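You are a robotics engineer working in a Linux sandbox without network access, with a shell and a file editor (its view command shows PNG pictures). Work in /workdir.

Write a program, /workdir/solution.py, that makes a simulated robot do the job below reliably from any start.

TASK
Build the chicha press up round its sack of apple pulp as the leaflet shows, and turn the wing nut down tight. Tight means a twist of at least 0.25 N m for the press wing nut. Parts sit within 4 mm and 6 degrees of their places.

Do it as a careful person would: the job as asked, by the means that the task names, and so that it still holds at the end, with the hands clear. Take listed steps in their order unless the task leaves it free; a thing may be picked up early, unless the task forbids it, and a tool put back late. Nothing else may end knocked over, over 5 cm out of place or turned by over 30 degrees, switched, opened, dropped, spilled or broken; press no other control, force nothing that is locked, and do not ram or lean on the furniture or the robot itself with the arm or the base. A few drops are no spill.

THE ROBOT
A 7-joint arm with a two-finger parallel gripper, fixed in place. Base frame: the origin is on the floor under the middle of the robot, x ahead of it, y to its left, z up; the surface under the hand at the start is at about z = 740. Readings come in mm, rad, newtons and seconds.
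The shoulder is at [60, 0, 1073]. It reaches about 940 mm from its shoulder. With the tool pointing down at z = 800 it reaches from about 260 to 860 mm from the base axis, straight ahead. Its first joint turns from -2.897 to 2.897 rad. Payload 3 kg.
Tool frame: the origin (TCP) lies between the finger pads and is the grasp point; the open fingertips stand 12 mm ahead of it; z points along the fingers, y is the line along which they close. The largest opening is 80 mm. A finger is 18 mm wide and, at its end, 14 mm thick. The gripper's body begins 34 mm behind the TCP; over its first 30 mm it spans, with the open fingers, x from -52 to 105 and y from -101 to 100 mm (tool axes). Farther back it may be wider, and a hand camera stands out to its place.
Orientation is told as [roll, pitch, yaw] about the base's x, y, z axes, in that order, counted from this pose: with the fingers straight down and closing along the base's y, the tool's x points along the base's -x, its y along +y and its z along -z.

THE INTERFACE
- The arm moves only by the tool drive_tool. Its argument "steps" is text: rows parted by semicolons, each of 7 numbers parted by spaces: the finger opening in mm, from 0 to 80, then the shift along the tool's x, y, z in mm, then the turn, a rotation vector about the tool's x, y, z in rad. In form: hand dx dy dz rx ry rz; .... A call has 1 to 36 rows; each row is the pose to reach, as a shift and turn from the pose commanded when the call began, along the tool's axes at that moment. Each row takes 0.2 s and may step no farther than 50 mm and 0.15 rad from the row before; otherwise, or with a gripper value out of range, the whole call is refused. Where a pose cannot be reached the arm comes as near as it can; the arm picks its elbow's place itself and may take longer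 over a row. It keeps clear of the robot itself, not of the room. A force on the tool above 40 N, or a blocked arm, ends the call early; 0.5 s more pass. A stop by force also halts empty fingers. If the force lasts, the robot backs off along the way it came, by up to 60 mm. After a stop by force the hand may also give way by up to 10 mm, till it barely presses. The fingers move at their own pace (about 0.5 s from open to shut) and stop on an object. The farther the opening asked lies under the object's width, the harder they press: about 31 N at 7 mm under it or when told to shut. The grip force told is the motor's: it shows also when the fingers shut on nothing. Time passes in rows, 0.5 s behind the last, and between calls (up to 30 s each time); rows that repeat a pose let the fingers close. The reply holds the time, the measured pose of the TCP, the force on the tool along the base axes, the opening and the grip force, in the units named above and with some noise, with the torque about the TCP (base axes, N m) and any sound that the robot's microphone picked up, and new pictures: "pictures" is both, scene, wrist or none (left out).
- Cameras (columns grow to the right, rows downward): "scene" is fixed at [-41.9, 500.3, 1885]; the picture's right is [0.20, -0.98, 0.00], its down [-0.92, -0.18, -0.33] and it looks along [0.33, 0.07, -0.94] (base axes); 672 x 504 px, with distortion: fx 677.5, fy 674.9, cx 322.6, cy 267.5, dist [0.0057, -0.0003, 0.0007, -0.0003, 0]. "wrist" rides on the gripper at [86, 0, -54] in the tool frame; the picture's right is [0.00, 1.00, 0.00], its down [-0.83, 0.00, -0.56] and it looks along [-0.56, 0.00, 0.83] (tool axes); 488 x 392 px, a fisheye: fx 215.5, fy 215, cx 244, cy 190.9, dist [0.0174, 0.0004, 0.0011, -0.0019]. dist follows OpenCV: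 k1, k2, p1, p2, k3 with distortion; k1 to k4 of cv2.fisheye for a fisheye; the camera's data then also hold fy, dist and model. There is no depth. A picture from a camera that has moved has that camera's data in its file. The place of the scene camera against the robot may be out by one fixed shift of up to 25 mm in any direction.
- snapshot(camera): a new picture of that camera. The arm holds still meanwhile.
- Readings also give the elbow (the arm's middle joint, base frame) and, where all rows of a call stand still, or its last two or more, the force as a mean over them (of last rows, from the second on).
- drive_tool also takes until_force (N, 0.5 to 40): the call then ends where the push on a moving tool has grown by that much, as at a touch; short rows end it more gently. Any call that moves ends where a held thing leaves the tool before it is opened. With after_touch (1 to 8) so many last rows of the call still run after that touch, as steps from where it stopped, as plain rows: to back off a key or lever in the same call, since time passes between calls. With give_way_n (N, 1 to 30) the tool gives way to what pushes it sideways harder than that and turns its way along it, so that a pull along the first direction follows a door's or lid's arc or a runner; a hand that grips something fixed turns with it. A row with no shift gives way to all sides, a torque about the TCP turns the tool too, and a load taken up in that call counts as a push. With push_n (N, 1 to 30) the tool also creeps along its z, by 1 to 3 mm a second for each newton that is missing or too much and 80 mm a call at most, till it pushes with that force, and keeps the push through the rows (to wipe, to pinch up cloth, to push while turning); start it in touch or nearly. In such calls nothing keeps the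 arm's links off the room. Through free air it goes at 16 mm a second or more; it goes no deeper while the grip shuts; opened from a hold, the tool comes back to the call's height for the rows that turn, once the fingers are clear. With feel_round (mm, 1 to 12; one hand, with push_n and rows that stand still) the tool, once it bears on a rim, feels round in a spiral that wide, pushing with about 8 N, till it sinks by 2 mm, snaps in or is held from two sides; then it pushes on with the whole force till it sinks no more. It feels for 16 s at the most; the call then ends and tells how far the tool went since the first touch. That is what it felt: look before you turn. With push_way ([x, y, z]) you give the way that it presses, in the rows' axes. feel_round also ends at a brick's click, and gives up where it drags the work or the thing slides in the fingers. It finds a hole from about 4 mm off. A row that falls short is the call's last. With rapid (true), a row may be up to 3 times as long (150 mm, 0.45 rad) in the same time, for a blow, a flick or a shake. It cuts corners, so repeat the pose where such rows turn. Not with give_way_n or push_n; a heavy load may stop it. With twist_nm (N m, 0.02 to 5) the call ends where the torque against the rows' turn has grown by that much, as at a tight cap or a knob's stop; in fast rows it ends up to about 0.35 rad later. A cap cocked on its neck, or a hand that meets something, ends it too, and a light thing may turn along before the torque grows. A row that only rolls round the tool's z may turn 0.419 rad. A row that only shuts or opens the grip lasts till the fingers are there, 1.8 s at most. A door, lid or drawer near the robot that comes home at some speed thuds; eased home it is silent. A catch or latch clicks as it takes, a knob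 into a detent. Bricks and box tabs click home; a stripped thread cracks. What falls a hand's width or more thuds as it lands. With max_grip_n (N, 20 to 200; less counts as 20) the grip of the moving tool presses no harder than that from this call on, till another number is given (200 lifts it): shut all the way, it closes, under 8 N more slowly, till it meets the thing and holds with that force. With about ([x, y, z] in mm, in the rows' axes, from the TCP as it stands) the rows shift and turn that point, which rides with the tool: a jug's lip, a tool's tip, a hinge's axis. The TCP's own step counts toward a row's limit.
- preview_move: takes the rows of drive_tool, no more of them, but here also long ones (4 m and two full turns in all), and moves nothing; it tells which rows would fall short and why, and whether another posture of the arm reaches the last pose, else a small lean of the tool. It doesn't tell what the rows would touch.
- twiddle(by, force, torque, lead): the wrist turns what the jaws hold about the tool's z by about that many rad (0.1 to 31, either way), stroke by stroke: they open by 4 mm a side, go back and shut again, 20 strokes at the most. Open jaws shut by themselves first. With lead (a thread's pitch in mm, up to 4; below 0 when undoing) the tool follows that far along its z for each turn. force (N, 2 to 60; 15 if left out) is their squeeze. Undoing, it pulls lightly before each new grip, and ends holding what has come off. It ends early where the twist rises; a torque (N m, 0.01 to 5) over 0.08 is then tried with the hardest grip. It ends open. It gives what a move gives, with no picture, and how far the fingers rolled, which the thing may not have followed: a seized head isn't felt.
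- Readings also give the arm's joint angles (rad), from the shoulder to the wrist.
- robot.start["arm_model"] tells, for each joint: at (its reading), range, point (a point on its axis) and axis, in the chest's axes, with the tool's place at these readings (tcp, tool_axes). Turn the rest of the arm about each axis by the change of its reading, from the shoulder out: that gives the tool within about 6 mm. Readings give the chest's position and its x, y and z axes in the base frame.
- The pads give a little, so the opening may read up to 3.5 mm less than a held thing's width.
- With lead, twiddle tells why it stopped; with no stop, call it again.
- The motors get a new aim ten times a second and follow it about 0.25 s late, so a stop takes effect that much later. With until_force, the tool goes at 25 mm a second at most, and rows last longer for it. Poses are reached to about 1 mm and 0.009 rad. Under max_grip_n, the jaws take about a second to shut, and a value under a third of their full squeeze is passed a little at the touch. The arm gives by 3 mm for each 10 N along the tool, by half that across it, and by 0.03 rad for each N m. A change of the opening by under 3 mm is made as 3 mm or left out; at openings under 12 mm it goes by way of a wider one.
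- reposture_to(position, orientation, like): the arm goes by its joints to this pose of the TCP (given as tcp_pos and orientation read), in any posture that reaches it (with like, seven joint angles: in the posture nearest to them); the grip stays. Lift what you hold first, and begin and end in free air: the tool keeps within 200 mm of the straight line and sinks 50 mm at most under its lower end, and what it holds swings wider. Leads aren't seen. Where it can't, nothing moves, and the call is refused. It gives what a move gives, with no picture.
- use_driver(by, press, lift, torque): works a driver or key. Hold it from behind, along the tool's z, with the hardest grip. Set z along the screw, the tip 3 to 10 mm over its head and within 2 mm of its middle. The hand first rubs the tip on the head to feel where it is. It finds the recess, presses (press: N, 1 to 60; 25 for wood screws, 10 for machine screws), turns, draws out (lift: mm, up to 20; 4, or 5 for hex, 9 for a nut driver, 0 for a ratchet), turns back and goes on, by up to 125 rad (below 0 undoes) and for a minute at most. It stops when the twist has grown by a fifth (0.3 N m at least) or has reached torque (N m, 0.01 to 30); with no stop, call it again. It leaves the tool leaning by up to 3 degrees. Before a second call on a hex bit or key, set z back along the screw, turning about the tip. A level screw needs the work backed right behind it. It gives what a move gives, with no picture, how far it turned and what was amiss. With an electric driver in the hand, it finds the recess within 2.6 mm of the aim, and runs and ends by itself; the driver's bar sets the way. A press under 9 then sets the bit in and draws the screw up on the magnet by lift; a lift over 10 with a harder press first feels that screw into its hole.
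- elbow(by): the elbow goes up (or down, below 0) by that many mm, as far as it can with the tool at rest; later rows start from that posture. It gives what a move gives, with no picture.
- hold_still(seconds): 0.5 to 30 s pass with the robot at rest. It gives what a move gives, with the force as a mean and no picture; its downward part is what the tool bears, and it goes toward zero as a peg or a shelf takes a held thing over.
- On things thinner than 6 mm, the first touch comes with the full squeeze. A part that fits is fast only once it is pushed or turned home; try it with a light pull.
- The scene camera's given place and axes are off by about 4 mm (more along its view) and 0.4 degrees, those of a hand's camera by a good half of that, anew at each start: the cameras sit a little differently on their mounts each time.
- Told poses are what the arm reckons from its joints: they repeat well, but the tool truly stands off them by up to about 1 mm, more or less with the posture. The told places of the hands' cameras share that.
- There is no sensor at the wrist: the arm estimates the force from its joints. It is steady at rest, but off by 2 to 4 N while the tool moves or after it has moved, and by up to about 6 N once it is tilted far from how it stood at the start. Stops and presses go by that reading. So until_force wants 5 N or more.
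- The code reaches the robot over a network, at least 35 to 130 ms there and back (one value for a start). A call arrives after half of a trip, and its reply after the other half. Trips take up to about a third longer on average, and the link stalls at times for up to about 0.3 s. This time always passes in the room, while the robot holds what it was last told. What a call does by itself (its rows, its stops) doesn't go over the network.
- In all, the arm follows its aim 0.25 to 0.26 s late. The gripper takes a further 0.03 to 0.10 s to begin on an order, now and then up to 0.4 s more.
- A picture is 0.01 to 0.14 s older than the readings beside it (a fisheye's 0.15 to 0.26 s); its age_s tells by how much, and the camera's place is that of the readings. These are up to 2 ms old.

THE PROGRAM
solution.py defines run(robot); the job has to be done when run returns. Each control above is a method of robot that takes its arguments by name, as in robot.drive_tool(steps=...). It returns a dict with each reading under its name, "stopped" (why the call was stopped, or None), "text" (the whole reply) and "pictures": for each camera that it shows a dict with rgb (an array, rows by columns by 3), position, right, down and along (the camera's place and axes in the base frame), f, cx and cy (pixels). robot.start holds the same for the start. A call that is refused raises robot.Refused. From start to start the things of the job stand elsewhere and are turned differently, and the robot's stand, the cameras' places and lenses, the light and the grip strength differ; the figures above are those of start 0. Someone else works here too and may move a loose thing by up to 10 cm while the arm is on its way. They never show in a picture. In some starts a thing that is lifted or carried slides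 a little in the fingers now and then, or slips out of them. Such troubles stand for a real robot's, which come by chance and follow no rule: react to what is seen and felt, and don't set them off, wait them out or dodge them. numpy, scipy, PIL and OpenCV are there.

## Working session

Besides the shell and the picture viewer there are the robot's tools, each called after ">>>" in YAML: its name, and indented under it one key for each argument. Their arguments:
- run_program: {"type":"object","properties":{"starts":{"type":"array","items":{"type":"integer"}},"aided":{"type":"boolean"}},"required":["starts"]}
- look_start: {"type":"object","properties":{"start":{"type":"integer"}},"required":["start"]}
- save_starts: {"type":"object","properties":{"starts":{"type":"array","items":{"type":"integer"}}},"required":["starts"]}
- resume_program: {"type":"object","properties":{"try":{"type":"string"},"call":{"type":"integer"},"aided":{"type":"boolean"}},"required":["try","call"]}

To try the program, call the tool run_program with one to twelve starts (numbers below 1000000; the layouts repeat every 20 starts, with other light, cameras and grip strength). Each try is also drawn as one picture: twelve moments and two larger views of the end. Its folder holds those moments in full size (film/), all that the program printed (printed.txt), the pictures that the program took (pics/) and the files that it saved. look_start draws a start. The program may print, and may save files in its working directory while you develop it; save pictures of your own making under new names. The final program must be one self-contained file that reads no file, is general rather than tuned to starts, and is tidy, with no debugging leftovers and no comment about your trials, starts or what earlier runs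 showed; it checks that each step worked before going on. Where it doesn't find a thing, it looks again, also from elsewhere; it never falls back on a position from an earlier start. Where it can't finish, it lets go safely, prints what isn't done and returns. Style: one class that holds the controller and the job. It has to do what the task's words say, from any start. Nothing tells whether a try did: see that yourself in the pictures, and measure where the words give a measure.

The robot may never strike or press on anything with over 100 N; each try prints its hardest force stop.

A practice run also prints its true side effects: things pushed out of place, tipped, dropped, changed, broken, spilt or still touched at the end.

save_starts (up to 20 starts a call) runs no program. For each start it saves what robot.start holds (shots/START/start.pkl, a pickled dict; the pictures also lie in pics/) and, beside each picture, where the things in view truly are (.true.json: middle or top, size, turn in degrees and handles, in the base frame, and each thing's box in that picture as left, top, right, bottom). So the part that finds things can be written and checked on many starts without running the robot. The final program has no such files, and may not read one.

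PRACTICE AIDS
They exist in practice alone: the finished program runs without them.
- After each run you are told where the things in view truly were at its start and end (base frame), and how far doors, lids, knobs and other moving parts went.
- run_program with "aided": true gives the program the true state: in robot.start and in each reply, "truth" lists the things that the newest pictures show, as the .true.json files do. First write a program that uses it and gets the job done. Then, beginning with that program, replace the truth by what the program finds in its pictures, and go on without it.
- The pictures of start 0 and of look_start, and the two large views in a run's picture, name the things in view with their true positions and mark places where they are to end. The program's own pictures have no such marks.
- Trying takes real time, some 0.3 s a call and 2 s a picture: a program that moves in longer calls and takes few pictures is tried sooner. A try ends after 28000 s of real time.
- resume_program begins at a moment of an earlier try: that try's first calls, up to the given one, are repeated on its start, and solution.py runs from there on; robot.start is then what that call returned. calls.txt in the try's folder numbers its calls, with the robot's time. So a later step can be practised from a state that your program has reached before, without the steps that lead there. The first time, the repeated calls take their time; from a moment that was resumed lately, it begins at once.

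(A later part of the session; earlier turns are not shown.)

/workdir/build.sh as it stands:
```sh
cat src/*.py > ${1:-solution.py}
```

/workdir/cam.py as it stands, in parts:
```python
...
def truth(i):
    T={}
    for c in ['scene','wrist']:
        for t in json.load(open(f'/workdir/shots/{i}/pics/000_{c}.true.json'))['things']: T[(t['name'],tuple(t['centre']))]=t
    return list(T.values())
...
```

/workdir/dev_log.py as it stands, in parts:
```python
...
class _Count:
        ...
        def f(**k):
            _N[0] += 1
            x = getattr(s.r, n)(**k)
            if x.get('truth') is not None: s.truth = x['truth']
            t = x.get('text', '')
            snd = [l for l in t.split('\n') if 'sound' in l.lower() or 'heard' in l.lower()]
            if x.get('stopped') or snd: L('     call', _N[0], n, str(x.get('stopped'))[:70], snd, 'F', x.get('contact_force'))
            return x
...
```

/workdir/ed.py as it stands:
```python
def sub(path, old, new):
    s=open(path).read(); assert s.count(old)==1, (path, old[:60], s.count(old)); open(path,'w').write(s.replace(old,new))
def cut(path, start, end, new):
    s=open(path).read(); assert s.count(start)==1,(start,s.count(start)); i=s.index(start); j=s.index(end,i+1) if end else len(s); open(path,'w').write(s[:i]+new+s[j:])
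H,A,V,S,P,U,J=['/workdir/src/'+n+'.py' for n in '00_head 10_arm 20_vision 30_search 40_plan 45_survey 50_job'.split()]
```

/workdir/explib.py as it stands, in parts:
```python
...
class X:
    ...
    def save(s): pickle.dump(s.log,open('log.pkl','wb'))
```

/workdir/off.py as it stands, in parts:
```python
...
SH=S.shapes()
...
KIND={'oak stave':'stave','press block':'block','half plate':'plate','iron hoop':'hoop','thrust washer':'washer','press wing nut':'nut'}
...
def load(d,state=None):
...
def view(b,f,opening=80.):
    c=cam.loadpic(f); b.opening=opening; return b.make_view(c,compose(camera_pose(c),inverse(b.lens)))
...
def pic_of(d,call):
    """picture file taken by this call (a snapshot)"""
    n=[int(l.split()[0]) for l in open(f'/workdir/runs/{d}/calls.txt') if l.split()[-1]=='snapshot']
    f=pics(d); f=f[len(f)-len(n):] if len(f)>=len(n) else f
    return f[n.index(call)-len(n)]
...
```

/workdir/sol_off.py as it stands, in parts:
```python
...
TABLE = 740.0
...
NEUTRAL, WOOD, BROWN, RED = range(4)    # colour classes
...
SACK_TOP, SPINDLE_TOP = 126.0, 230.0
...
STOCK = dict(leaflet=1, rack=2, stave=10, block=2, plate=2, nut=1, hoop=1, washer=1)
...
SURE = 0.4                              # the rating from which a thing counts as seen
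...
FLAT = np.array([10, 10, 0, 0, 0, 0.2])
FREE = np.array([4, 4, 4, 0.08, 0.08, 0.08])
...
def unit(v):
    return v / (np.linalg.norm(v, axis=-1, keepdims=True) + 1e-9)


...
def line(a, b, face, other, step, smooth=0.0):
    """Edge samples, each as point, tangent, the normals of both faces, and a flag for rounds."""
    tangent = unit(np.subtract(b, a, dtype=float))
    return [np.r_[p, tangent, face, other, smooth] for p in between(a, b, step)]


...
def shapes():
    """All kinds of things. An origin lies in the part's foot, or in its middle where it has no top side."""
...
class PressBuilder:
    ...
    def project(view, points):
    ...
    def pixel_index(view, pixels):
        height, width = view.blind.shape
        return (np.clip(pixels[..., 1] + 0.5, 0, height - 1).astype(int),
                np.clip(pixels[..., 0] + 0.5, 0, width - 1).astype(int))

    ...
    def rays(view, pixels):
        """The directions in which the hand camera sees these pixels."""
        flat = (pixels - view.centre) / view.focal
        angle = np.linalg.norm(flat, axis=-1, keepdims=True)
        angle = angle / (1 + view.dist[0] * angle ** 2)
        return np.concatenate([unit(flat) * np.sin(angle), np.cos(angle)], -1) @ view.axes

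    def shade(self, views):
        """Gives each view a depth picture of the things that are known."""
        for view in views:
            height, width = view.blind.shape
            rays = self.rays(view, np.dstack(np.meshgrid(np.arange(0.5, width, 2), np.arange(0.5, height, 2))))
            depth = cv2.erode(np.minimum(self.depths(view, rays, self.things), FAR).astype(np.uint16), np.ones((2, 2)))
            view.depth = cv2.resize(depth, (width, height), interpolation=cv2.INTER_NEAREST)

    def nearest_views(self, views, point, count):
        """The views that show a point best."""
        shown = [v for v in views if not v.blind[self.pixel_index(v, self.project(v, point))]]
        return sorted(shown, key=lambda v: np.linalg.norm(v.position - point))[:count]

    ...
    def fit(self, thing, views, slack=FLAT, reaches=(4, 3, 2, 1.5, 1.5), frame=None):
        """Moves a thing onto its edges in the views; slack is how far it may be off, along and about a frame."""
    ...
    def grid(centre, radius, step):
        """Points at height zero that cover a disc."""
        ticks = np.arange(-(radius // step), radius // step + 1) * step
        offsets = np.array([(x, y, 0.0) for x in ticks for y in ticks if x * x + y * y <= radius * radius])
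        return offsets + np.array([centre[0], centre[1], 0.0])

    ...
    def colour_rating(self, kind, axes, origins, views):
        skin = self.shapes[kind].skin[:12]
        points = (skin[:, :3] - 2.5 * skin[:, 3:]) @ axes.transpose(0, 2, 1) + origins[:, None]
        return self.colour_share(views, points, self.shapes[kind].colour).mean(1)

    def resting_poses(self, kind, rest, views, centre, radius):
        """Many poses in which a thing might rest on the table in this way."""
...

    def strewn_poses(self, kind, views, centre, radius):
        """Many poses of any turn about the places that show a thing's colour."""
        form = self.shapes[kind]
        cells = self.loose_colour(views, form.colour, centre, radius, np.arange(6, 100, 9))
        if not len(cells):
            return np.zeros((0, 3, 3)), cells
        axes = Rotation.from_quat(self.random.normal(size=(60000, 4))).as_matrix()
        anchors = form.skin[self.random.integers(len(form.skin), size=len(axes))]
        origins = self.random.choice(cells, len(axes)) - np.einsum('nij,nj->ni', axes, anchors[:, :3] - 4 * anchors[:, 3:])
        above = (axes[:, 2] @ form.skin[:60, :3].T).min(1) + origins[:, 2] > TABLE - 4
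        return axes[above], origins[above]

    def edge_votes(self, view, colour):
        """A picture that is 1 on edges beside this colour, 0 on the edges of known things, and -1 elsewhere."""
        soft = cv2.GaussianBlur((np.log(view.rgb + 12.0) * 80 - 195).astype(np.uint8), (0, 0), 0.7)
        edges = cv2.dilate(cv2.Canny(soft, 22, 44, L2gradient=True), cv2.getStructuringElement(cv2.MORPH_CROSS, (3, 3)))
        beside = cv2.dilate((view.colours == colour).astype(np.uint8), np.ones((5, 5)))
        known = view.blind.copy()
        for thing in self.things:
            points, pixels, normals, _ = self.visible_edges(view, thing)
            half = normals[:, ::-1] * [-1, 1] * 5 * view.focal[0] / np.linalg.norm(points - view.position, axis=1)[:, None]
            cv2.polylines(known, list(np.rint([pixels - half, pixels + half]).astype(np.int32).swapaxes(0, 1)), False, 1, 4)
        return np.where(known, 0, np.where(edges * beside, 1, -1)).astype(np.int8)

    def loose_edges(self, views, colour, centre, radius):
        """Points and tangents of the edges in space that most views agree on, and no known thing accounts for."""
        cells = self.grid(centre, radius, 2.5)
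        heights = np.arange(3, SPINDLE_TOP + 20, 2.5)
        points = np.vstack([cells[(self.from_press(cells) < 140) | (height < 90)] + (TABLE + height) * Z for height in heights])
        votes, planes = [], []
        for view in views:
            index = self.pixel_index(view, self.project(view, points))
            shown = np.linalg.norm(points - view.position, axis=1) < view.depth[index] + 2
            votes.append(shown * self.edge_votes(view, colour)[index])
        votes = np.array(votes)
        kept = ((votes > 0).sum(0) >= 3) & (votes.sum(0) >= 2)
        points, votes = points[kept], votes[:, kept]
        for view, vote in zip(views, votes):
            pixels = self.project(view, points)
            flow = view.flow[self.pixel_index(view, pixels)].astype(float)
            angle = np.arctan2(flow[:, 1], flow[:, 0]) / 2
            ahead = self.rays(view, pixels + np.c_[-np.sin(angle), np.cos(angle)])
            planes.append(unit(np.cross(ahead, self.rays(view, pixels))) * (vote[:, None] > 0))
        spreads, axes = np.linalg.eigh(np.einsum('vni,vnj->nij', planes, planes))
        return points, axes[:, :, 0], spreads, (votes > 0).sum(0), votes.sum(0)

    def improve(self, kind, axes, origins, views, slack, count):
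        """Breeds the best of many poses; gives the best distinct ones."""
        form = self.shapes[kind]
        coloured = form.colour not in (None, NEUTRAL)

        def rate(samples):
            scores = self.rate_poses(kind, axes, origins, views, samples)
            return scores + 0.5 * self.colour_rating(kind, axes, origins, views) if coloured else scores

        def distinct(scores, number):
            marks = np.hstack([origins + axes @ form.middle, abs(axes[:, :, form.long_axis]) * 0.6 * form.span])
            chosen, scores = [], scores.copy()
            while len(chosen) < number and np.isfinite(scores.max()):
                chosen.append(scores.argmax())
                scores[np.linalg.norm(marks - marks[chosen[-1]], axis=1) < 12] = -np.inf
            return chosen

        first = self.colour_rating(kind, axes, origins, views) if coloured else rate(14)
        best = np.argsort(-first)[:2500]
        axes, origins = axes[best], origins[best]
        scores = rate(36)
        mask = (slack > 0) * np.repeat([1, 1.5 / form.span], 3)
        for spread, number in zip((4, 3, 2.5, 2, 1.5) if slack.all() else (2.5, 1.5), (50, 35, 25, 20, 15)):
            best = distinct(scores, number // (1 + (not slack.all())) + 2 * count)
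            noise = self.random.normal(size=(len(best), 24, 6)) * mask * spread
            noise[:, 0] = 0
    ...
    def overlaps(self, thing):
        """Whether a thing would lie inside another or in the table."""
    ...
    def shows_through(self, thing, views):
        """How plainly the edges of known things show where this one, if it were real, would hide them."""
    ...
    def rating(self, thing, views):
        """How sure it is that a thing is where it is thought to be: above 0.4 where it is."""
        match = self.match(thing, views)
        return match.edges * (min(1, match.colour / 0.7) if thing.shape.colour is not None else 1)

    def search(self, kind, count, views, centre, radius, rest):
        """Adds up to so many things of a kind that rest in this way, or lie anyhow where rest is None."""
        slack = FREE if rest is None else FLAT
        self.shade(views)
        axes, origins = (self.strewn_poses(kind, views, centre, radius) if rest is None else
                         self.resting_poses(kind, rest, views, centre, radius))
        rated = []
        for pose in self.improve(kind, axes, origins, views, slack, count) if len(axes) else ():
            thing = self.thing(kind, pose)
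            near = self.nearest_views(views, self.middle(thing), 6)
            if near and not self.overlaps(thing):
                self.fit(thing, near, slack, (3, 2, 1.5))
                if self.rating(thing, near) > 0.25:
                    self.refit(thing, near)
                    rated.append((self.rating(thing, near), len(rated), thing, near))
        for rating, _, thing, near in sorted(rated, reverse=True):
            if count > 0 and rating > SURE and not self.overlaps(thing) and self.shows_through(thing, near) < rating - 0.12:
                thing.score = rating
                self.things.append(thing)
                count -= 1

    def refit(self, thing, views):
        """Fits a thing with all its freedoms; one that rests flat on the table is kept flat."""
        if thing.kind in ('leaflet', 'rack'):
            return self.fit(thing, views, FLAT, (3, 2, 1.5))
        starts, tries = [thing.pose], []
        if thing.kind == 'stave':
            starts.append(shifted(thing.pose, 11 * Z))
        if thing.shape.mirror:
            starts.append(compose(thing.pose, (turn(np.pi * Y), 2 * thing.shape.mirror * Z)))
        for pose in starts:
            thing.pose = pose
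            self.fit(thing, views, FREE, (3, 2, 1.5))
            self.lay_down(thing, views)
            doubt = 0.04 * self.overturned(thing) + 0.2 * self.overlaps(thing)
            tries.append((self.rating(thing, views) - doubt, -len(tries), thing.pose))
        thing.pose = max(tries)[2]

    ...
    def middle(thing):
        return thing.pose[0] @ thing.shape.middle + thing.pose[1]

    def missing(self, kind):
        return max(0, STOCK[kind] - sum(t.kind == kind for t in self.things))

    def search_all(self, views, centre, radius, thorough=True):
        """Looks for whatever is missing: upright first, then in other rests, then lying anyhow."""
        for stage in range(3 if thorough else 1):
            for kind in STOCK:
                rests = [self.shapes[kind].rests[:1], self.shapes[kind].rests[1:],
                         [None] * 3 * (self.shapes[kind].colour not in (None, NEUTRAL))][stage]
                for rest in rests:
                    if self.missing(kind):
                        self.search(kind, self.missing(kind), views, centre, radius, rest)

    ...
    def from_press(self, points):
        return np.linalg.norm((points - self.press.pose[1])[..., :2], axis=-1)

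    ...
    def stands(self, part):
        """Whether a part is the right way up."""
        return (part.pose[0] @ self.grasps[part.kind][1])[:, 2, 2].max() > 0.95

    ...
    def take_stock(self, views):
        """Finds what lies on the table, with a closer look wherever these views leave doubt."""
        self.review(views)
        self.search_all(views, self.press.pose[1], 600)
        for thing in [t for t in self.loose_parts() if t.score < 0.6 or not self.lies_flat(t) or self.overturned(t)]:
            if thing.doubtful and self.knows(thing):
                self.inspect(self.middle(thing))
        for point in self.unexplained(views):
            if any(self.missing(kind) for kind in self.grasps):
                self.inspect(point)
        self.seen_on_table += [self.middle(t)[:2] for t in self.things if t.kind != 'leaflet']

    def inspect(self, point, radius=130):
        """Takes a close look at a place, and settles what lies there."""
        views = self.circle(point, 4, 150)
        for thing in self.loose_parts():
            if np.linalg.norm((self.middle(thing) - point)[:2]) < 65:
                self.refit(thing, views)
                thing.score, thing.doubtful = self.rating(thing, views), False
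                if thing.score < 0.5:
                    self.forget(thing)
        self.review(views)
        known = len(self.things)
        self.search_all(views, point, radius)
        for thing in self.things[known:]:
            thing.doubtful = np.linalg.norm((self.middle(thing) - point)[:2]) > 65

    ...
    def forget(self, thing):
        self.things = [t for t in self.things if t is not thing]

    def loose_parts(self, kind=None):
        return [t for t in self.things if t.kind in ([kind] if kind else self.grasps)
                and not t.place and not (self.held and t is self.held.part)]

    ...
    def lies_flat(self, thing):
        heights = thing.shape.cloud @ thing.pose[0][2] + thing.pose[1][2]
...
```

View /workdir/v/a.png

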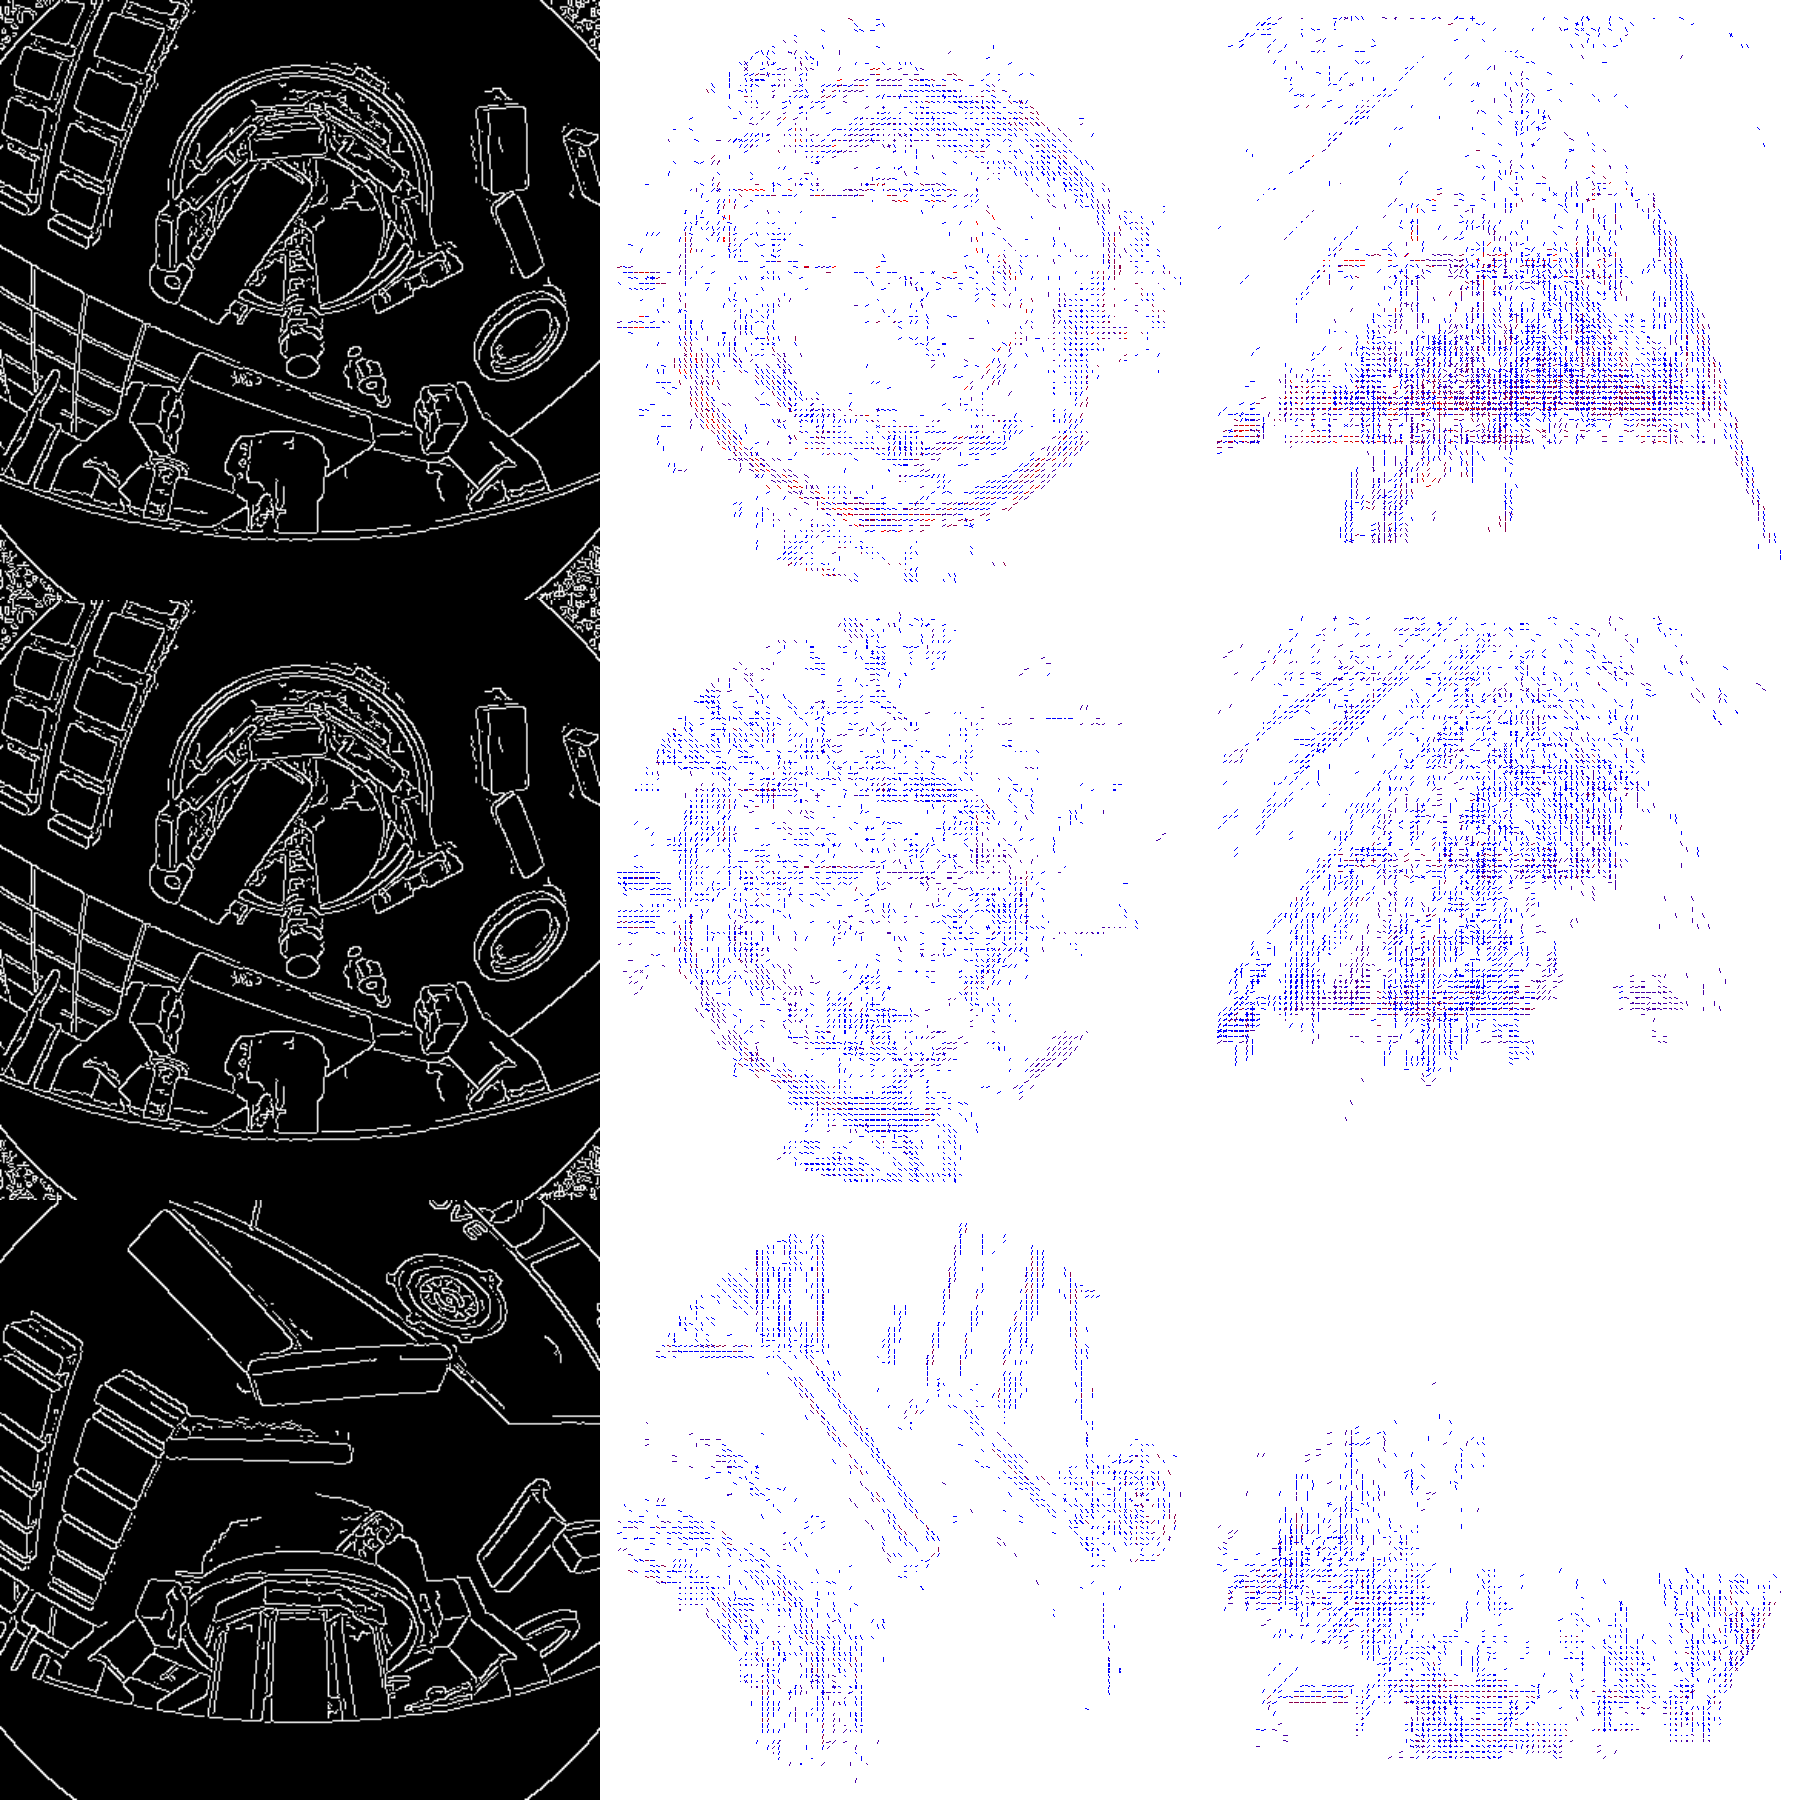

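```bash
cd /workdir && export OMP_NUM_THREADS=1 OPENBLAS_NUM_THREADS=1 && python - <<'E'
from ed import *
sub(S,"""            cv2.polylines(known, list(np.rint([pixels - half, pixels + half]).astype(np.int32).swapaxes(0, 1)), False, 1, 4)
""","""            for start, end in zip(*np.rint([pixels - half, pixels + half]).astype(int).tolist()):
                cv2.line(known, start, end, 1, 3)
""")
E
python t41.py && python -c "
from PIL import Image
Image.open('v/a.png').resize((1200,1200)).save('v/a.png')"
```

```text
1898 1.440380573272705
432 [  0   0 210 141  54  20   7]
647 0.7398536205291748
189 [  0   0  55 119  15]
1046 0.44435811042785645
460 [  0   0 293  85  82]
```

View /workdir/v/a.png

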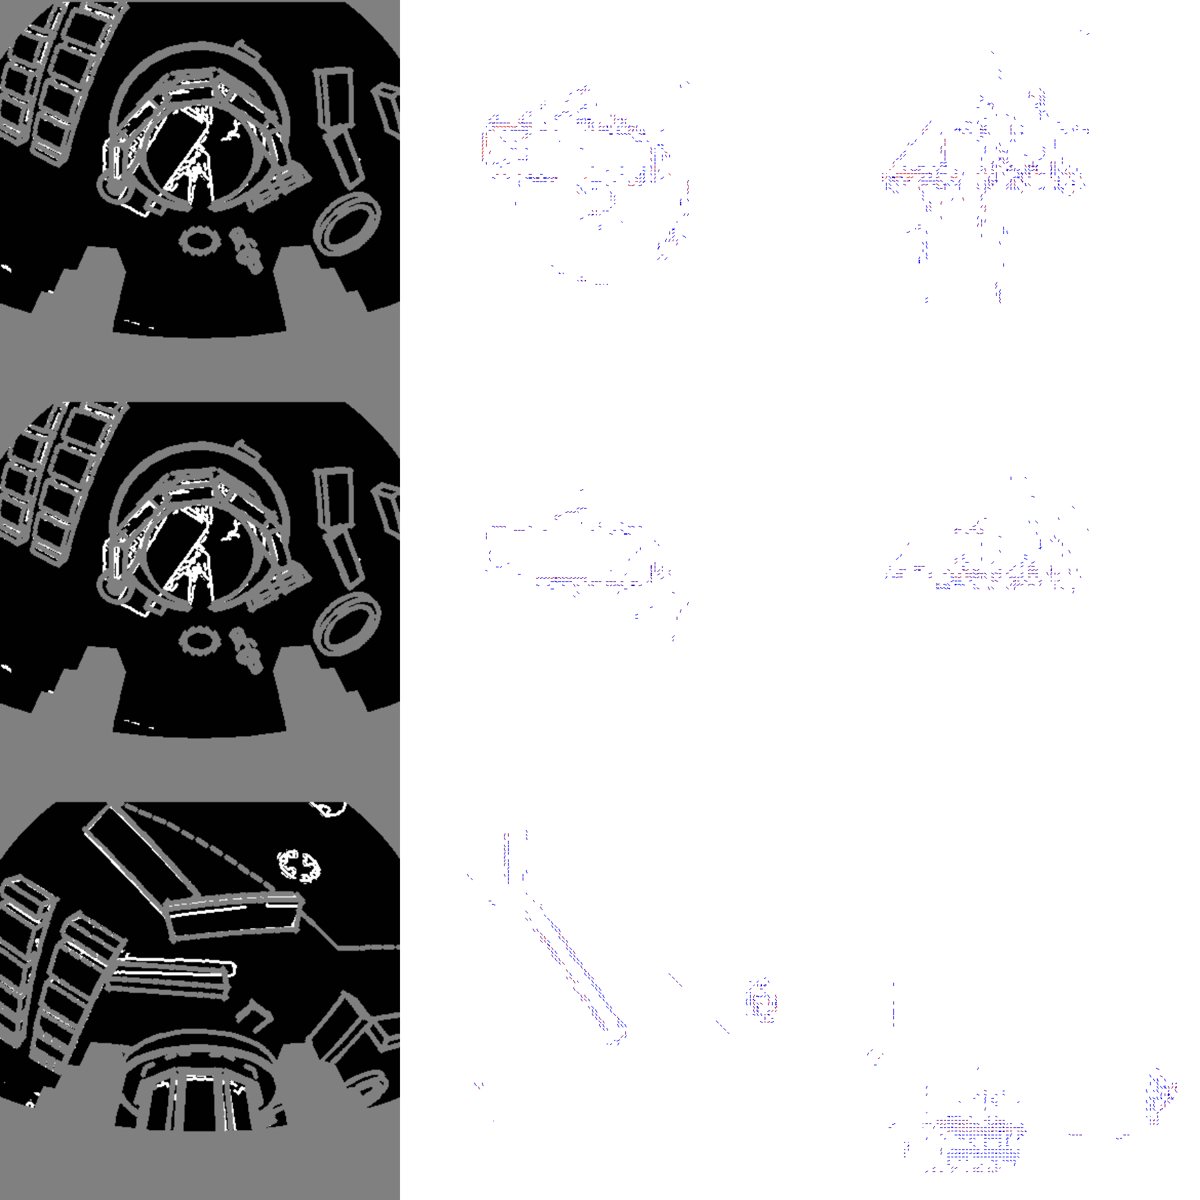

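```bash
cd /workdir && export OMP_NUM_THREADS=1 OPENBLAS_NUM_THREADS=1 && cat > e2.py <<'E'
from ed import *
sub(S,"""        return points, axes[:, :, 0], spreads, (votes > 0).sum(0), votes.sum(0)
""",'''        kept = (spreads[:, 0] < 0.008 * ((votes > 0).sum(0) - 2)) & (spreads[:, 1] > 0.06)
        return np.repeat(np.hstack([points, axes[:, :, 0]])[kept], votes.sum(0)[kept] - 1, 0)

    def anchored_poses(self, kind, views, centre, radius):
        """Many poses of any turn that have one of a thing's edges on a loose edge in space."""
        form, anchors = self.shapes[kind], self.loose_edges(views, self.shapes[kind].colour, centre, radius)
        count = 40000 * bool(len(anchors))
        anchors, edges = self.random.choice(anchors, count), self.random.choice(form.edges[form.edges[:, 12] == 0], count)
        own = np.stack([edges[:, 3:6], edges[:, 6:9], np.cross(edges[:, 3:6], edges[:, 6:9])], 1)
        along = anchors[:, 3:] * self.random.choice((-1, 1), (count, 1))
        across = unit(np.cross(along, self.random.normal(size=(count, 3))))
        axes = np.stack([along, across, np.cross(along, across)], 2) @ own
        return self.above_table(form, axes, anchors[:, :3] - np.einsum('nij,nj->ni', axes, edges[:, :3]))

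    @staticmethod
    def above_table(form, axes, origins):
        above = (axes[:, 2] @ form.skin[:60, :3].T).min(1) + origins[:, 2] > TABLE - 4
        return axes[above], origins[above]
''')
sub(S,"""        above = (axes[:, 2] @ form.skin[:60, :3].T).min(1) + origins[:, 2] > TABLE - 4
        return axes[above], origins[above]

    def edge_votes""","""        return self.above_table(form, axes, origins)

    def edge_votes""")
sub(S,"def improve(self, kind, axes, origins, views, slack, count):","def improve(self, kind, axes, origins, views, slack, count, rough):")
sub(S,"first = self.colour_rating(kind, axes, origins, views) if coloured else rate(14)","first = self.colour_rating(kind, axes, origins, views) if coloured and rough else rate(14)")
sub(S,"""        slack = FREE if rest is None else FLAT
        self.shade(views)
        axes, origins = (self.strewn_poses(kind, views, centre, radius) if rest is None else
""","""        slack = FREE if rest is None or isinstance(rest, str) else FLAT
        self.shade(views)
        axes, origins = (self.strewn_poses(kind, views, centre, radius) if rest is None else
                         self.anchored_poses(kind, views, centre, radius) if isinstance(rest, str) else
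""")
sub(S,"self.improve(kind, axes, origins, views, slack, count) if","self.improve(kind, axes, origins, views, slack, count, not isinstance(rest, str)) if")
E
python e2.py && cat > cases.py <<'E'
from off import *
import re
def snaps(d): return [int(l.split()[0]) for l in open(f'/workdir/runs/{d}/calls.txt') if l.split()[-1]=='snapshot']
def cases(d):
    T=pickle.load(open(f'runs/{d}/truth.pkl','rb')); SN=snaps(d); pt=None
    dumps=sorted((int(f[-8:-4]),f) for f in glob.glob(f'runs/{d}/*_0*.pkl')+glob.glob(f'runs/{d}/*_1*.pkl'))
    for l in open(f'runs/{d}/log.txt'):
        if l.startswith(' inspect'): pt=np.array(re.search(r'\[([^\]]*)\]',l).group(1).split(),float)
        if l.startswith('   -> missing'):
            n=int(l.split()[-1]); C=[c for c in SN if c<=n and c in T][-8:]
            C=C if C[-1]-C[0]<=16 else C[-4:]
            if not C or n-C[-1]>2: continue
            st=[x for x in dumps if x[0]<=n][-1:] or dumps[:1]
            b=load(d,st[0][1][-8:-4]); tr={}
            for c in C:
                x=T[c][0]; x=x.get('things',[]) if isinstance(x,dict) else x
                for t in x:
                    k=KIND.get(t['name'])
                    if k: tr[(k,tuple(t['centre']))]=t
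            for t in b.loose_parts():
                m=b.middle(t); near=[np.linalg.norm(np.array(c)-m) for k,c in tr if k==t.kind]
                if np.linalg.norm((m-pt)[:2])<150 and (t.kind!='nut' and min(near,default=99)>7 or not b.lies_flat(t) or not b.stands(t)): b.forget(t)
            want=[(k,np.array(c),t['tilt']) for (k,c),t in tr.items() if np.linalg.norm((np.array(c)-pt)[:2])<150 and t['tilt']>8 and not any(x.kind==k and np.linalg.norm(b.middle(x)-c)<9 for x in b.things)]
            if want: yield n,b,[view(b,pic_of(d,c),T[c][1]) for c in C],pt,want
E
cat > t42.py <<'E'
from cases import *
for d in sys.argv[1:]:
    for n,b,V,pt,want in cases(d):
        for k in {w[0] for w in want}:
            base=list(b.things); line=f'{d} {n} {len(V)}v '+' '.join('%s%s t%d'%(k,((w[1]-b.press.pose[1])@b.press.pose[0]).round(),w[2]) for w in want if w[0]==k)
            for m in (None,'e'):
                if m is None and SH[k].colour==NEUTRAL: continue
                res=[]; t0=time.time()
                for rep in range(2):
                    b.things=list(base); b.search(k,sum(w[0]==k for w in want),V,pt,170,m)
                    res.append(','.join('%.2f/%.0f'%(t.score,min(np.linalg.norm(b.middle(t)-w[1]) for w in want if w[0]==k)) for t in b.things[len(base):]) or '-')
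                line+=' | %s %s %.0fs'%(m or 'c',' '.join(res),(time.time()-t0)/2)
            b.things=base; print(line,flush=True)
E
bash build.sh sol_off.py; export NOBUILD=1; (python t42.py 023_start63 023_start65 024_start48 > o1.txt 2>&1 &  python t42.py 023_start70 023_start68 024_start40 024_start46 > o2.txt 2>&1; wait); cat o1.txt o2.txt
```

```text
023_start63 82 8v stave[102. -88.   5.] t90 | c 0.65/21 0.76/3 3s | e 0.86/1 0.86/1 5s
023_start63 133 8v stave[102. -88.   5.] t90 | c - - 3s | e 0.89/1 0.89/1 5s
023_start63 197 4v stave[102. -88.   5.] t90 stave[ 233. -209.    5.] t90 | c 0.84/1,0.84/3 0.86/1,0.84/1 1s | e 0.86/1,0.84/1 0.86/1,0.84/1 2s
023_start63 245 8v stave[-117.  113.   16.] t90 | c 0.85/0 0.85/0 2s | e 0.85/0 0.85/0 5s
023_start63 285 4v stave[ 184. -408.    5.] t90 stave[ 233. -209.    5.] t90 | c 0.85/1,0.81/1 0.85/1,0.81/1 1s | e 0.85/1,0.81/1 0.85/1,0.81/1 3s
023_start63 331 4v stave[-92. 240.   5.] t90 stave[-117.  113.   16.] t90 | c 0.88/1,0.77/2 0.87/2,0.77/2 2s | e 0.87/1,0.77/2 0.87/1,0.77/2 2s
023_start63 331 4v block[-149.  144.   11.] t90 | c 0.78/1 0.78/1 1s | e 0.78/1 0.78/1 2s
023_start63 365 8v stave[ 22. -30. 130.] t90 | c - - 2s | e 0.67/3 0.67/3 6s
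023_start63 405 8v stave[  68. -408.    5.] t90 | c 0.85/1 0.85/1 2s | e 0.85/1 0.85/1 3s
023_start63 532 8v stave[ 63. -46. 106.] t163 stave[ 47. -32. 125.] t160 | c 0.45/7 - 3s | e 0.59/1,0.51/1 0.55/3 6s
023_start63 551 8v stave[ 63. -46. 106.] t163 stave[ 47. -32. 125.] t160 | c - 0.50/1 3s | e 0.61/2 0.66/1,0.50/1 6s
023_start63 580 8v stave[ 63. -46. 106.] t163 stave[ 47. -32. 125.] t160 | c 0.75/1 0.53/10 3s | e 0.62/10,0.52/2 0.74/1,0.40/7 5s
023_start63 604 8v stave[ 184. -408.    5.] t90 stave[  68. -408.    5.] t90 | c 0.86/1,0.81/1 0.86/1,0.81/1 2s | e 0.86/1,0.82/1 0.86/1,0.81/1 2s
023_start63 612 8v stave[ 184. -408.    5.] t90 stave[  68. -408.    5.] t90 | c 0.88/1,0.86/1 0.88/1,0.86/1 2s | e 0.88/1,0.86/1 0.88/1,0.86/1 3s
023_start65 57 8v stave[ -23. -386.   16.] t90 | c 0.81/1 0.83/1 2s | e 0.83/1 0.83/1 2s
023_start65 84 4v plate[-41. 248.  27.] t90 | c 0.65/3 0.69/3 1s | e 0.69/3 0.69/3 2s
023_start65 112 4v plate[-44. 280.  17.] t136 | c 0.74/4 0.73/7 1s | e 0.87/2 0.87/2 2s
023_start65 160 4v hoop[183. 318.  94.] t82 hoop[157. 374.  94.] t86 hoop[211. 401.  95.] t87 hoop[238. 344.  96.] t87 | e - - 1s
023_start65 194 4v hoop[-17. -27. 202.] t86 | e 0.65/120 0.69/125 3s
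023_start65 304 4v plate[-32. 324.  17.] t136 | c 0.81/2 0.81/2 1s | e 0.81/2 0.81/2 2s
023_start65 484 4v plate[ 46. 212.  16.] t138 | c 0.76/2 0.76/2 1s | e 0.76/2 0.76/2 2s
023_start65 507 4v plate[ 62. 306.  16.] t138 | c 0.82/2 0.82/2 1s | e 0.82/2 0.82/2 2s
024_start48 216 8v stave[ 44. -60. 115.] t31 | c - - 3s | e 0.64/28 0.70/29 5s
024_start48 304 4v stave[113. -83.  11.] t84 | c 0.84/2 0.83/2 1s | e 0.84/2 0.83/2 2s
024_start48 320 4v stave[113. -83.  11.] t84 | c 0.86/3 0.86/3 1s | e 0.86/3 0.86/3 2s
024_start48 364 4v stave[181.  78.   5.] t90 | c 0.86/1 0.87/1 1s | e 0.86/1 0.87/1 2s
023_start70 83 8v stave[  58. -186.   31.] t90 | c 0.70/2 0.70/2 4s | e 0.70/2 0.70/2 5s
023_start70 132 8v stave[  58. -186.   31.] t90 stave[ -6. -73. 114.] t27 | c 0.70/2 0.70/2 4s | e 0.72/1,0.70/2 0.70/2 6s
023_start70 200 8v stave[-188. -104.   14.] t90 | c 0.78/3 0.78/3 2s | e 0.78/3 0.78/3 4s
023_start70 250 8v stave[ -99. -115.   16.] t90 stave[-202.   33.   16.] t90 | c 0.77/4,0.76/4 0.80/0,0.68/13 2s | e 0.84/1,0.80/0 0.84/1,0.80/0 5s
023_start70 306 8v stave[-38. 128.  16.] t90 stave[-202.   33.   16.] t90 | c 0.83/1,0.82/1 0.83/1,0.82/1 3s | e 0.83/1,0.82/1 0.83/1,0.82/1 5s
023_start70 565 4v stave[-188. -104.   14.] t90 stave[-179. -200.    5.] t90 stave[-115. -119.   17.] t90 | c 0.82/3,0.78/3,0.65/9 0.82/3,0.77/3,0.74/2 2s | e 0.82/3,0.77/3,0.74/2 0.82/3,0.77/3,0.74/2 3s
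023_start70 577 8v stave[-188. -104.   14.] t90 stave[-179. -200.    5.] t90 stave[-115. -119.   17.] t90 | c 0.83/3,0.78/2,0.75/2 0.78/2,0.77/2,0.68/7 3s | e 0.83/3,0.78/2,0.77/2 0.83/3,0.78/2,0.77/2 5s
023_start70 597 4v stave[-178.  -94.    5.] t90 stave[-115. -119.   17.] t90 | c 0.78/2,0.73/3 0.78/2,0.72/3 2s | e 0.75/3,0.72/3 0.75/3,0.72/3 3s
023_start70 606 8v stave[-178.  -94.    5.] t90 stave[-115. -119.   17.] t90 | c 0.80/2,0.73/3 0.80/2,0.73/3 4s | e 0.81/2,0.73/3 0.80/2,0.73/3 5s
023_start68 238 4v plate[184. 202.  27.] t90 | c 0.64/3 0.40/189 2s | e 0.63/3 0.61/3 3s
023_start68 272 8v plate[184. 202.  27.] t90 | c - 0.64/1 2s | e 0.64/1 - 4s
023_start68 343 4v hoop[123. 477.  26.] t168 | e 0.72/3 0.72/4 2s
023_start68 361 4v hoop[111. 469.  25.] t168 | e 0.67/4 0.68/4 1s
023_start68 379 4v hoop[111. 470.  25.] t168 | e 0.77/5 0.77/4 1s
023_start68 395 4v hoop[111. 470.  25.] t168 | e 0.74/6 0.75/5 2s
023_start68 426 4v hoop[ 71. 385.   9.] t180 | e 0.80/4 0.78/2 2s
023_start68 473 4v hoop[ 71. 385.   9.] t180 | e 0.58/7 0.60/1 2s
023_start68 473 4v block[116. 376.  23.] t84 | c 0.67/3 0.72/3 1s | e 0.72/3 0.72/3 1s
023_start68 473 4v stave[ -1. 282.   5.] t90 | c 0.46/22 0.64/293 1s | e 0.85/3 0.86/3 2s
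024_start40 42 8v stave[157. -60.  17.] t90 | c 0.82/3 0.82/3 3s | e 0.82/3 0.82/3 4s
```

```bash
cd /workdir && export OMP_NUM_THREADS=1 OPENBLAS_NUM_THREADS=1 && cat > e2.py <<'E'
from ed import *
cut(S,"    def strewn_poses(self,","    def edge_votes(self","")
cut(S,"    def loose_edges(self,","    def improve(self, kind,",'''    def loose_edges(self, views, colour, centre, radius):
        """Points and tangents of the edges in space that most views agree on, and no known thing accounts for."""
        cells = self.grid(centre, radius, 2.5)
        over_press = cells[self.from_press(cells) < 140]
        points = np.vstack([(cells if height < 90 else over_press) + (TABLE + height) * Z
                            for height in np.arange(3, SPINDLE_TOP + 20, 2.5)]).astype(np.float32)
        votes, planes = np.zeros((len(views), len(points)), np.int8), []
        for view, vote in zip(views, votes):
            picture = self.edge_votes(view, colour)
            for batch in np.array_split(np.arange(len(points)), 20):
                index = self.pixel_index(view, self.project(view, points[batch]))
                vote[batch] = picture[index] * (np.linalg.norm(points[batch] - view.position, axis=1) < view.depth[index] + 2)
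        kept = ((votes > 0).sum(0) >= 3) & (votes.sum(0) >= 2)
        points, votes = points[kept], votes[:, kept]
        for view, vote in zip(views, votes):
            pixels = self.project(view, points)
            flow = view.flow[self.pixel_index(view, pixels)].astype(float)
            angle = np.arctan2(flow[:, 1], flow[:, 0]) / 2
            ahead = self.rays(view, pixels + np.c_[-np.sin(angle), np.cos(angle)])
            planes.append(unit(np.cross(ahead, self.rays(view, pixels))) * (vote[:, None] > 0))
        spreads, axes = np.linalg.eigh(np.einsum('vni,vnj->nij', planes, planes))
        kept = (spreads[:, 0] < 0.008 * ((votes > 0).sum(0) - 2)) & (spreads[:, 1] > 0.06)
        return np.repeat(np.hstack([points, axes[:, :, 0]])[kept], votes.sum(0)[kept] - 1, 0)

    def strewn_poses(self, kind, views, centre, radius):
        """Many poses of any turn that have one of a thing's edges on a loose edge in space."""
        form = self.shapes[kind]
        anchors = self.loose_edges(views, form.colour, centre, radius)
        count = 40000 if len(anchors) else 0
        anchors, edges = self.random.choice(anchors, count), self.random.choice(form.edges[form.edges[:, 12] == 0], count)
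        along = anchors[:, 3:] * self.random.choice((-1, 1), (count, 1))
        across = unit(np.cross(along, self.random.normal(size=(count, 3))))
        own = np.stack([edges[:, 3:6], edges[:, 6:9], np.cross(edges[:, 3:6], edges[:, 6:9])], 1)
        axes = np.stack([along, across, np.cross(along, across)], 2) @ own
        origins = anchors[:, :3] - np.einsum('nij,nj->ni', axes, edges[:, :3])
        above = (axes[:, 2] @ form.skin[:60, :3].T).min(1) + origins[:, 2] > TABLE - 4
        return axes[above], origins[above]

''')
sub(S,"def improve(self, kind, axes, origins, views, slack, count, rough):","def improve(self, kind, axes, origins, views, slack, count):")
sub(S,"if coloured and rough else rate(14)","if coloured and not slack.all() else rate(14)")
cut(S,"    def search(self, kind,","    def refit(self,",'''    def finds(self, kind, views, centre, radius, rest):
        """Things of a kind that seem to rest in this way, or to lie anyhow where rest is None."""
        slack = FREE if rest is None else FLAT
        axes, origins = (self.strewn_poses(kind, views, centre, radius) if rest is None else
                         self.resting_poses(kind, rest, views, centre, radius))
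        for pose in self.improve(kind, axes, origins, views, slack, self.missing(kind)) if len(axes) else ():
            thing = self.thing(kind, pose)
            near = self.nearest_views(views, self.middle(thing), 6)
            if near and not self.overlaps(thing):
                self.fit(thing, near, slack, (3, 2, 1.5))
                if self.rating(thing, near) > 0.25:
                    self.refit(thing, near)
                    thing.score = self.rating(thing, near)
                    yield thing

    def search(self, kind, views, centre, radius, rests):
        """Adds the missing things of a kind that show in one of these rests, the surest first."""
        if not self.missing(kind):
            return
        self.shade(views)
        finds = [thing for rest in rests for thing in self.finds(kind, views, centre, radius, rest)]
        for thing in sorted(finds, key=lambda thing: -thing.score):
            if self.missing(kind) and self.is_real(thing, self.nearest_views(views, self.middle(thing), 6)):
                self.things.append(thing)

    def is_real(self, thing, views):
        return thing.score > SURE and not self.overlaps(thing) and self.shows_through(thing, views) < thing.score - 0.12

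''')
cut(S,"    def search_all(self,",None,"")
s=open(S).read().rstrip('\n')+'\n'; open(S,'w').write(s)
sub(U,"""        self.search_all(views, self.press.pose[1], 600)
""","""        for upright, kind in itertools.product((True, False), STOCK):
            rests = self.shapes[kind].rests
            self.search(kind, views, self.press.pose[1], 600, rests[:1] if upright else rests[1:])
""")
sub(U,"""        self.search_all(views, point, radius)
""","""        for _, kind in itertools.product(range(2), self.grasps):
            self.search(kind, views, point, radius, [*self.shapes[kind].rests, None])
""")
E
python e2.py && cat > t43.py <<'E'
from cases import *
for d in sys.argv[1:]:
    for n,b,V,pt,want in cases(d):
        base=list(b.things); t0=time.time(); line=f'{d} {n} {len(V)}v '
        S.STOCK.update({k:sum(t.kind==k for t in base)+1+sum(w[0]==k for w in want) for k in b.grasps})
        ks=list({w[0] for w in want}); ks+=[k for k in b.grasps if k not in ks]
        for k in ks:
            m=len(b.things); b.search(k,V,pt,170,[*SH[k].rests,None])
            for t in b.things[m:]:
                e=min([np.linalg.norm(b.middle(t)-w[1]) for w in want if w[0]==k],default=99)
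                line+=' %s %.2f %s'%(k,t.score,'ok%.0f'%e if e<6 else 'X'+str(((b.middle(t)-b.press.pose[1])@b.press.pose[0]).round()))
                if e>=6: b.forget(t)
        print(line,'| want',len(want),'%.0fs'%(time.time()-t0),flush=True)
E
bash build.sh sol_off.py; export NOBUILD=1; (timeout 560 python t43.py 023_start63 024_start48 > o1.txt 2>&1 &  timeout 560 python t43.py 023_start70 023_start65 024_start40 > o2.txt 2>&1; wait); cat o1.txt o2.txt
```

```text
023_start63 82 8v  stave 0.86 ok1 | want 1 28s
023_start63 133 8v  stave 0.89 ok1 block 0.41 X[  61. -121.  265.] | want 1 32s
023_start63 197 4v  stave 0.86 ok1 stave 0.84 ok1 | want 2 15s
023_start63 245 8v  stave 0.85 ok0 hoop 0.63 X[22. 34. 10.] | want 1 34s
023_start63 285 4v  stave 0.85 ok1 stave 0.81 ok1 stave 0.80 X[  67. -410.    6.] block 0.48 X[ 268. -429.   53.] | want 2 12s
023_start63 331 4v  stave 0.87 ok1 stave 0.77 ok2 block 0.78 ok1 | want 3 14s
023_start63 365 8v  stave 0.46 X[ -0. -30. 133.] | want 1 33s
023_start63 405 8v  stave 0.85 ok1 block 0.46 X[ 236. -210.   98.] | want 1 19s
023_start63 532 8v  stave 0.58 ok1 hoop 0.45 X[-41. -11.   9.] | want 2 30s
023_start63 551 8v  stave 0.67 ok1 block 0.52 X[  19. -169.  268.] hoop 0.68 X[-43.   3.  10.] | want 2 28s
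023_start63 580 8v  stave 0.75 ok1 | want 2 23s
023_start63 604 8v  stave 0.86 ok1 stave 0.81 ok1 | want 2 16s
023_start63 612 8v  stave 0.88 ok1 stave 0.87 ok1 | want 2 16s
024_start48 216 8v  stave 0.71 X[ 15. -60. 108.] stave 0.63 ok1 hoop 0.54 X[-44.  -4.   9.] | want 1 25s
024_start48 304 4v  stave 0.84 ok2 block 0.43 X[ 261. -252.   23.] washer 0.62 X[  3. -77.   6.] | want 1 12s
024_start48 320 4v  stave 0.86 ok3 block 0.45 X[ 268. -193.   85.] | want 1 12s
024_start48 364 4v  stave 0.87 ok1 block 0.42 X[260.   5.  22.] hoop 0.73 X[18. 16. 16.] washer 0.84 X[67. 24. 11.] | want 1 11s
023_start70 83 8v  stave 0.71 ok2 block 0.40 X[ 271. -132.   78.] | want 1 28s
023_start70 132 8v  stave 0.72 ok1 stave 0.70 ok2 block 0.49 X[ 128. -105.  219.] hoop 0.66 X[10. 38.  9.] | want 2 35s
023_start70 200 8v  stave 0.78 ok2 block 0.53 X[145. -85. 212.] hoop 0.58 X[-41.   1.  10.] | want 1 30s
023_start70 250 8v  stave 0.84 ok1 stave 0.80 ok0 hoop 0.64 X[ 0. 39. 10.] | want 2 36s
023_start70 306 8v  stave 0.83 ok1 stave 0.82 ok1 block 0.83 X[-184.  103.   22.] hoop 0.53 X[-42.  -3.   6.] washer 0.53 X[-69. -50.   6.] | want 2 34s
023_start70 565 4v  stave 0.82 ok3 stave 0.77 ok3 stave 0.74 ok2 hoop 0.45 X[-46.  -6.  18.] | want 3 17s
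023_start70 577 8v  stave 0.83 ok3 stave 0.78 ok2 stave 0.77 ok2 block 0.46 X[  61. -104.  117.] hoop 0.51 X[-43.  -8.   9.] washer 0.63 X[-253. -177.    6.] | want 3 29s
023_start70 597 4v  stave 0.78 ok2 stave 0.73 ok3 block 0.86 X[-184.  103.   22.] washer 0.72 X[-264.  -35.    6.] | want 2 17s
023_start70 606 8v  stave 0.81 ok2 stave 0.73 ok3 block 0.87 X[-183.  102.   22.] hoop 0.41 X[-24. -29.   9.] washer 0.71 X[-263.  -35.    6.] | want 2 29s
023_start65 57 8v  stave 0.83 ok1 | want 1 13s
023_start65 84 4v  plate 0.69 ok3 block 0.41 X[207. 327.  95.] washer 0.65 X[ -7. 135.  35.] | want 1 10s
023_start65 112 4v  plate 0.87 ok2 washer 0.64 X[ -5. 124.  29.] | want 1 9s
023_start65 160 4v  block 0.49 X[379. 396.  29.] | want 4 8s
023_start65 194 4v  hoop 0.72 X[ 2.  1. 82.] | want 1 11s
023_start65 304 4v  plate 0.81 ok2 block 0.43 X[219. 334.  90.] washer 0.67 X[ -7. 125.  29.] | want 1 8s
023_start65 484 4v  plate 0.76 ok2 washer 0.63 X[ 13. 137.  38.] | want 1 10s
023_start65 507 4v  plate 0.82 ok2 washer 0.61 X[-13. 122.  25.] | want 1 9s
024_start40 42 8v  stave 0.82 ok3 | want 1 21s
```

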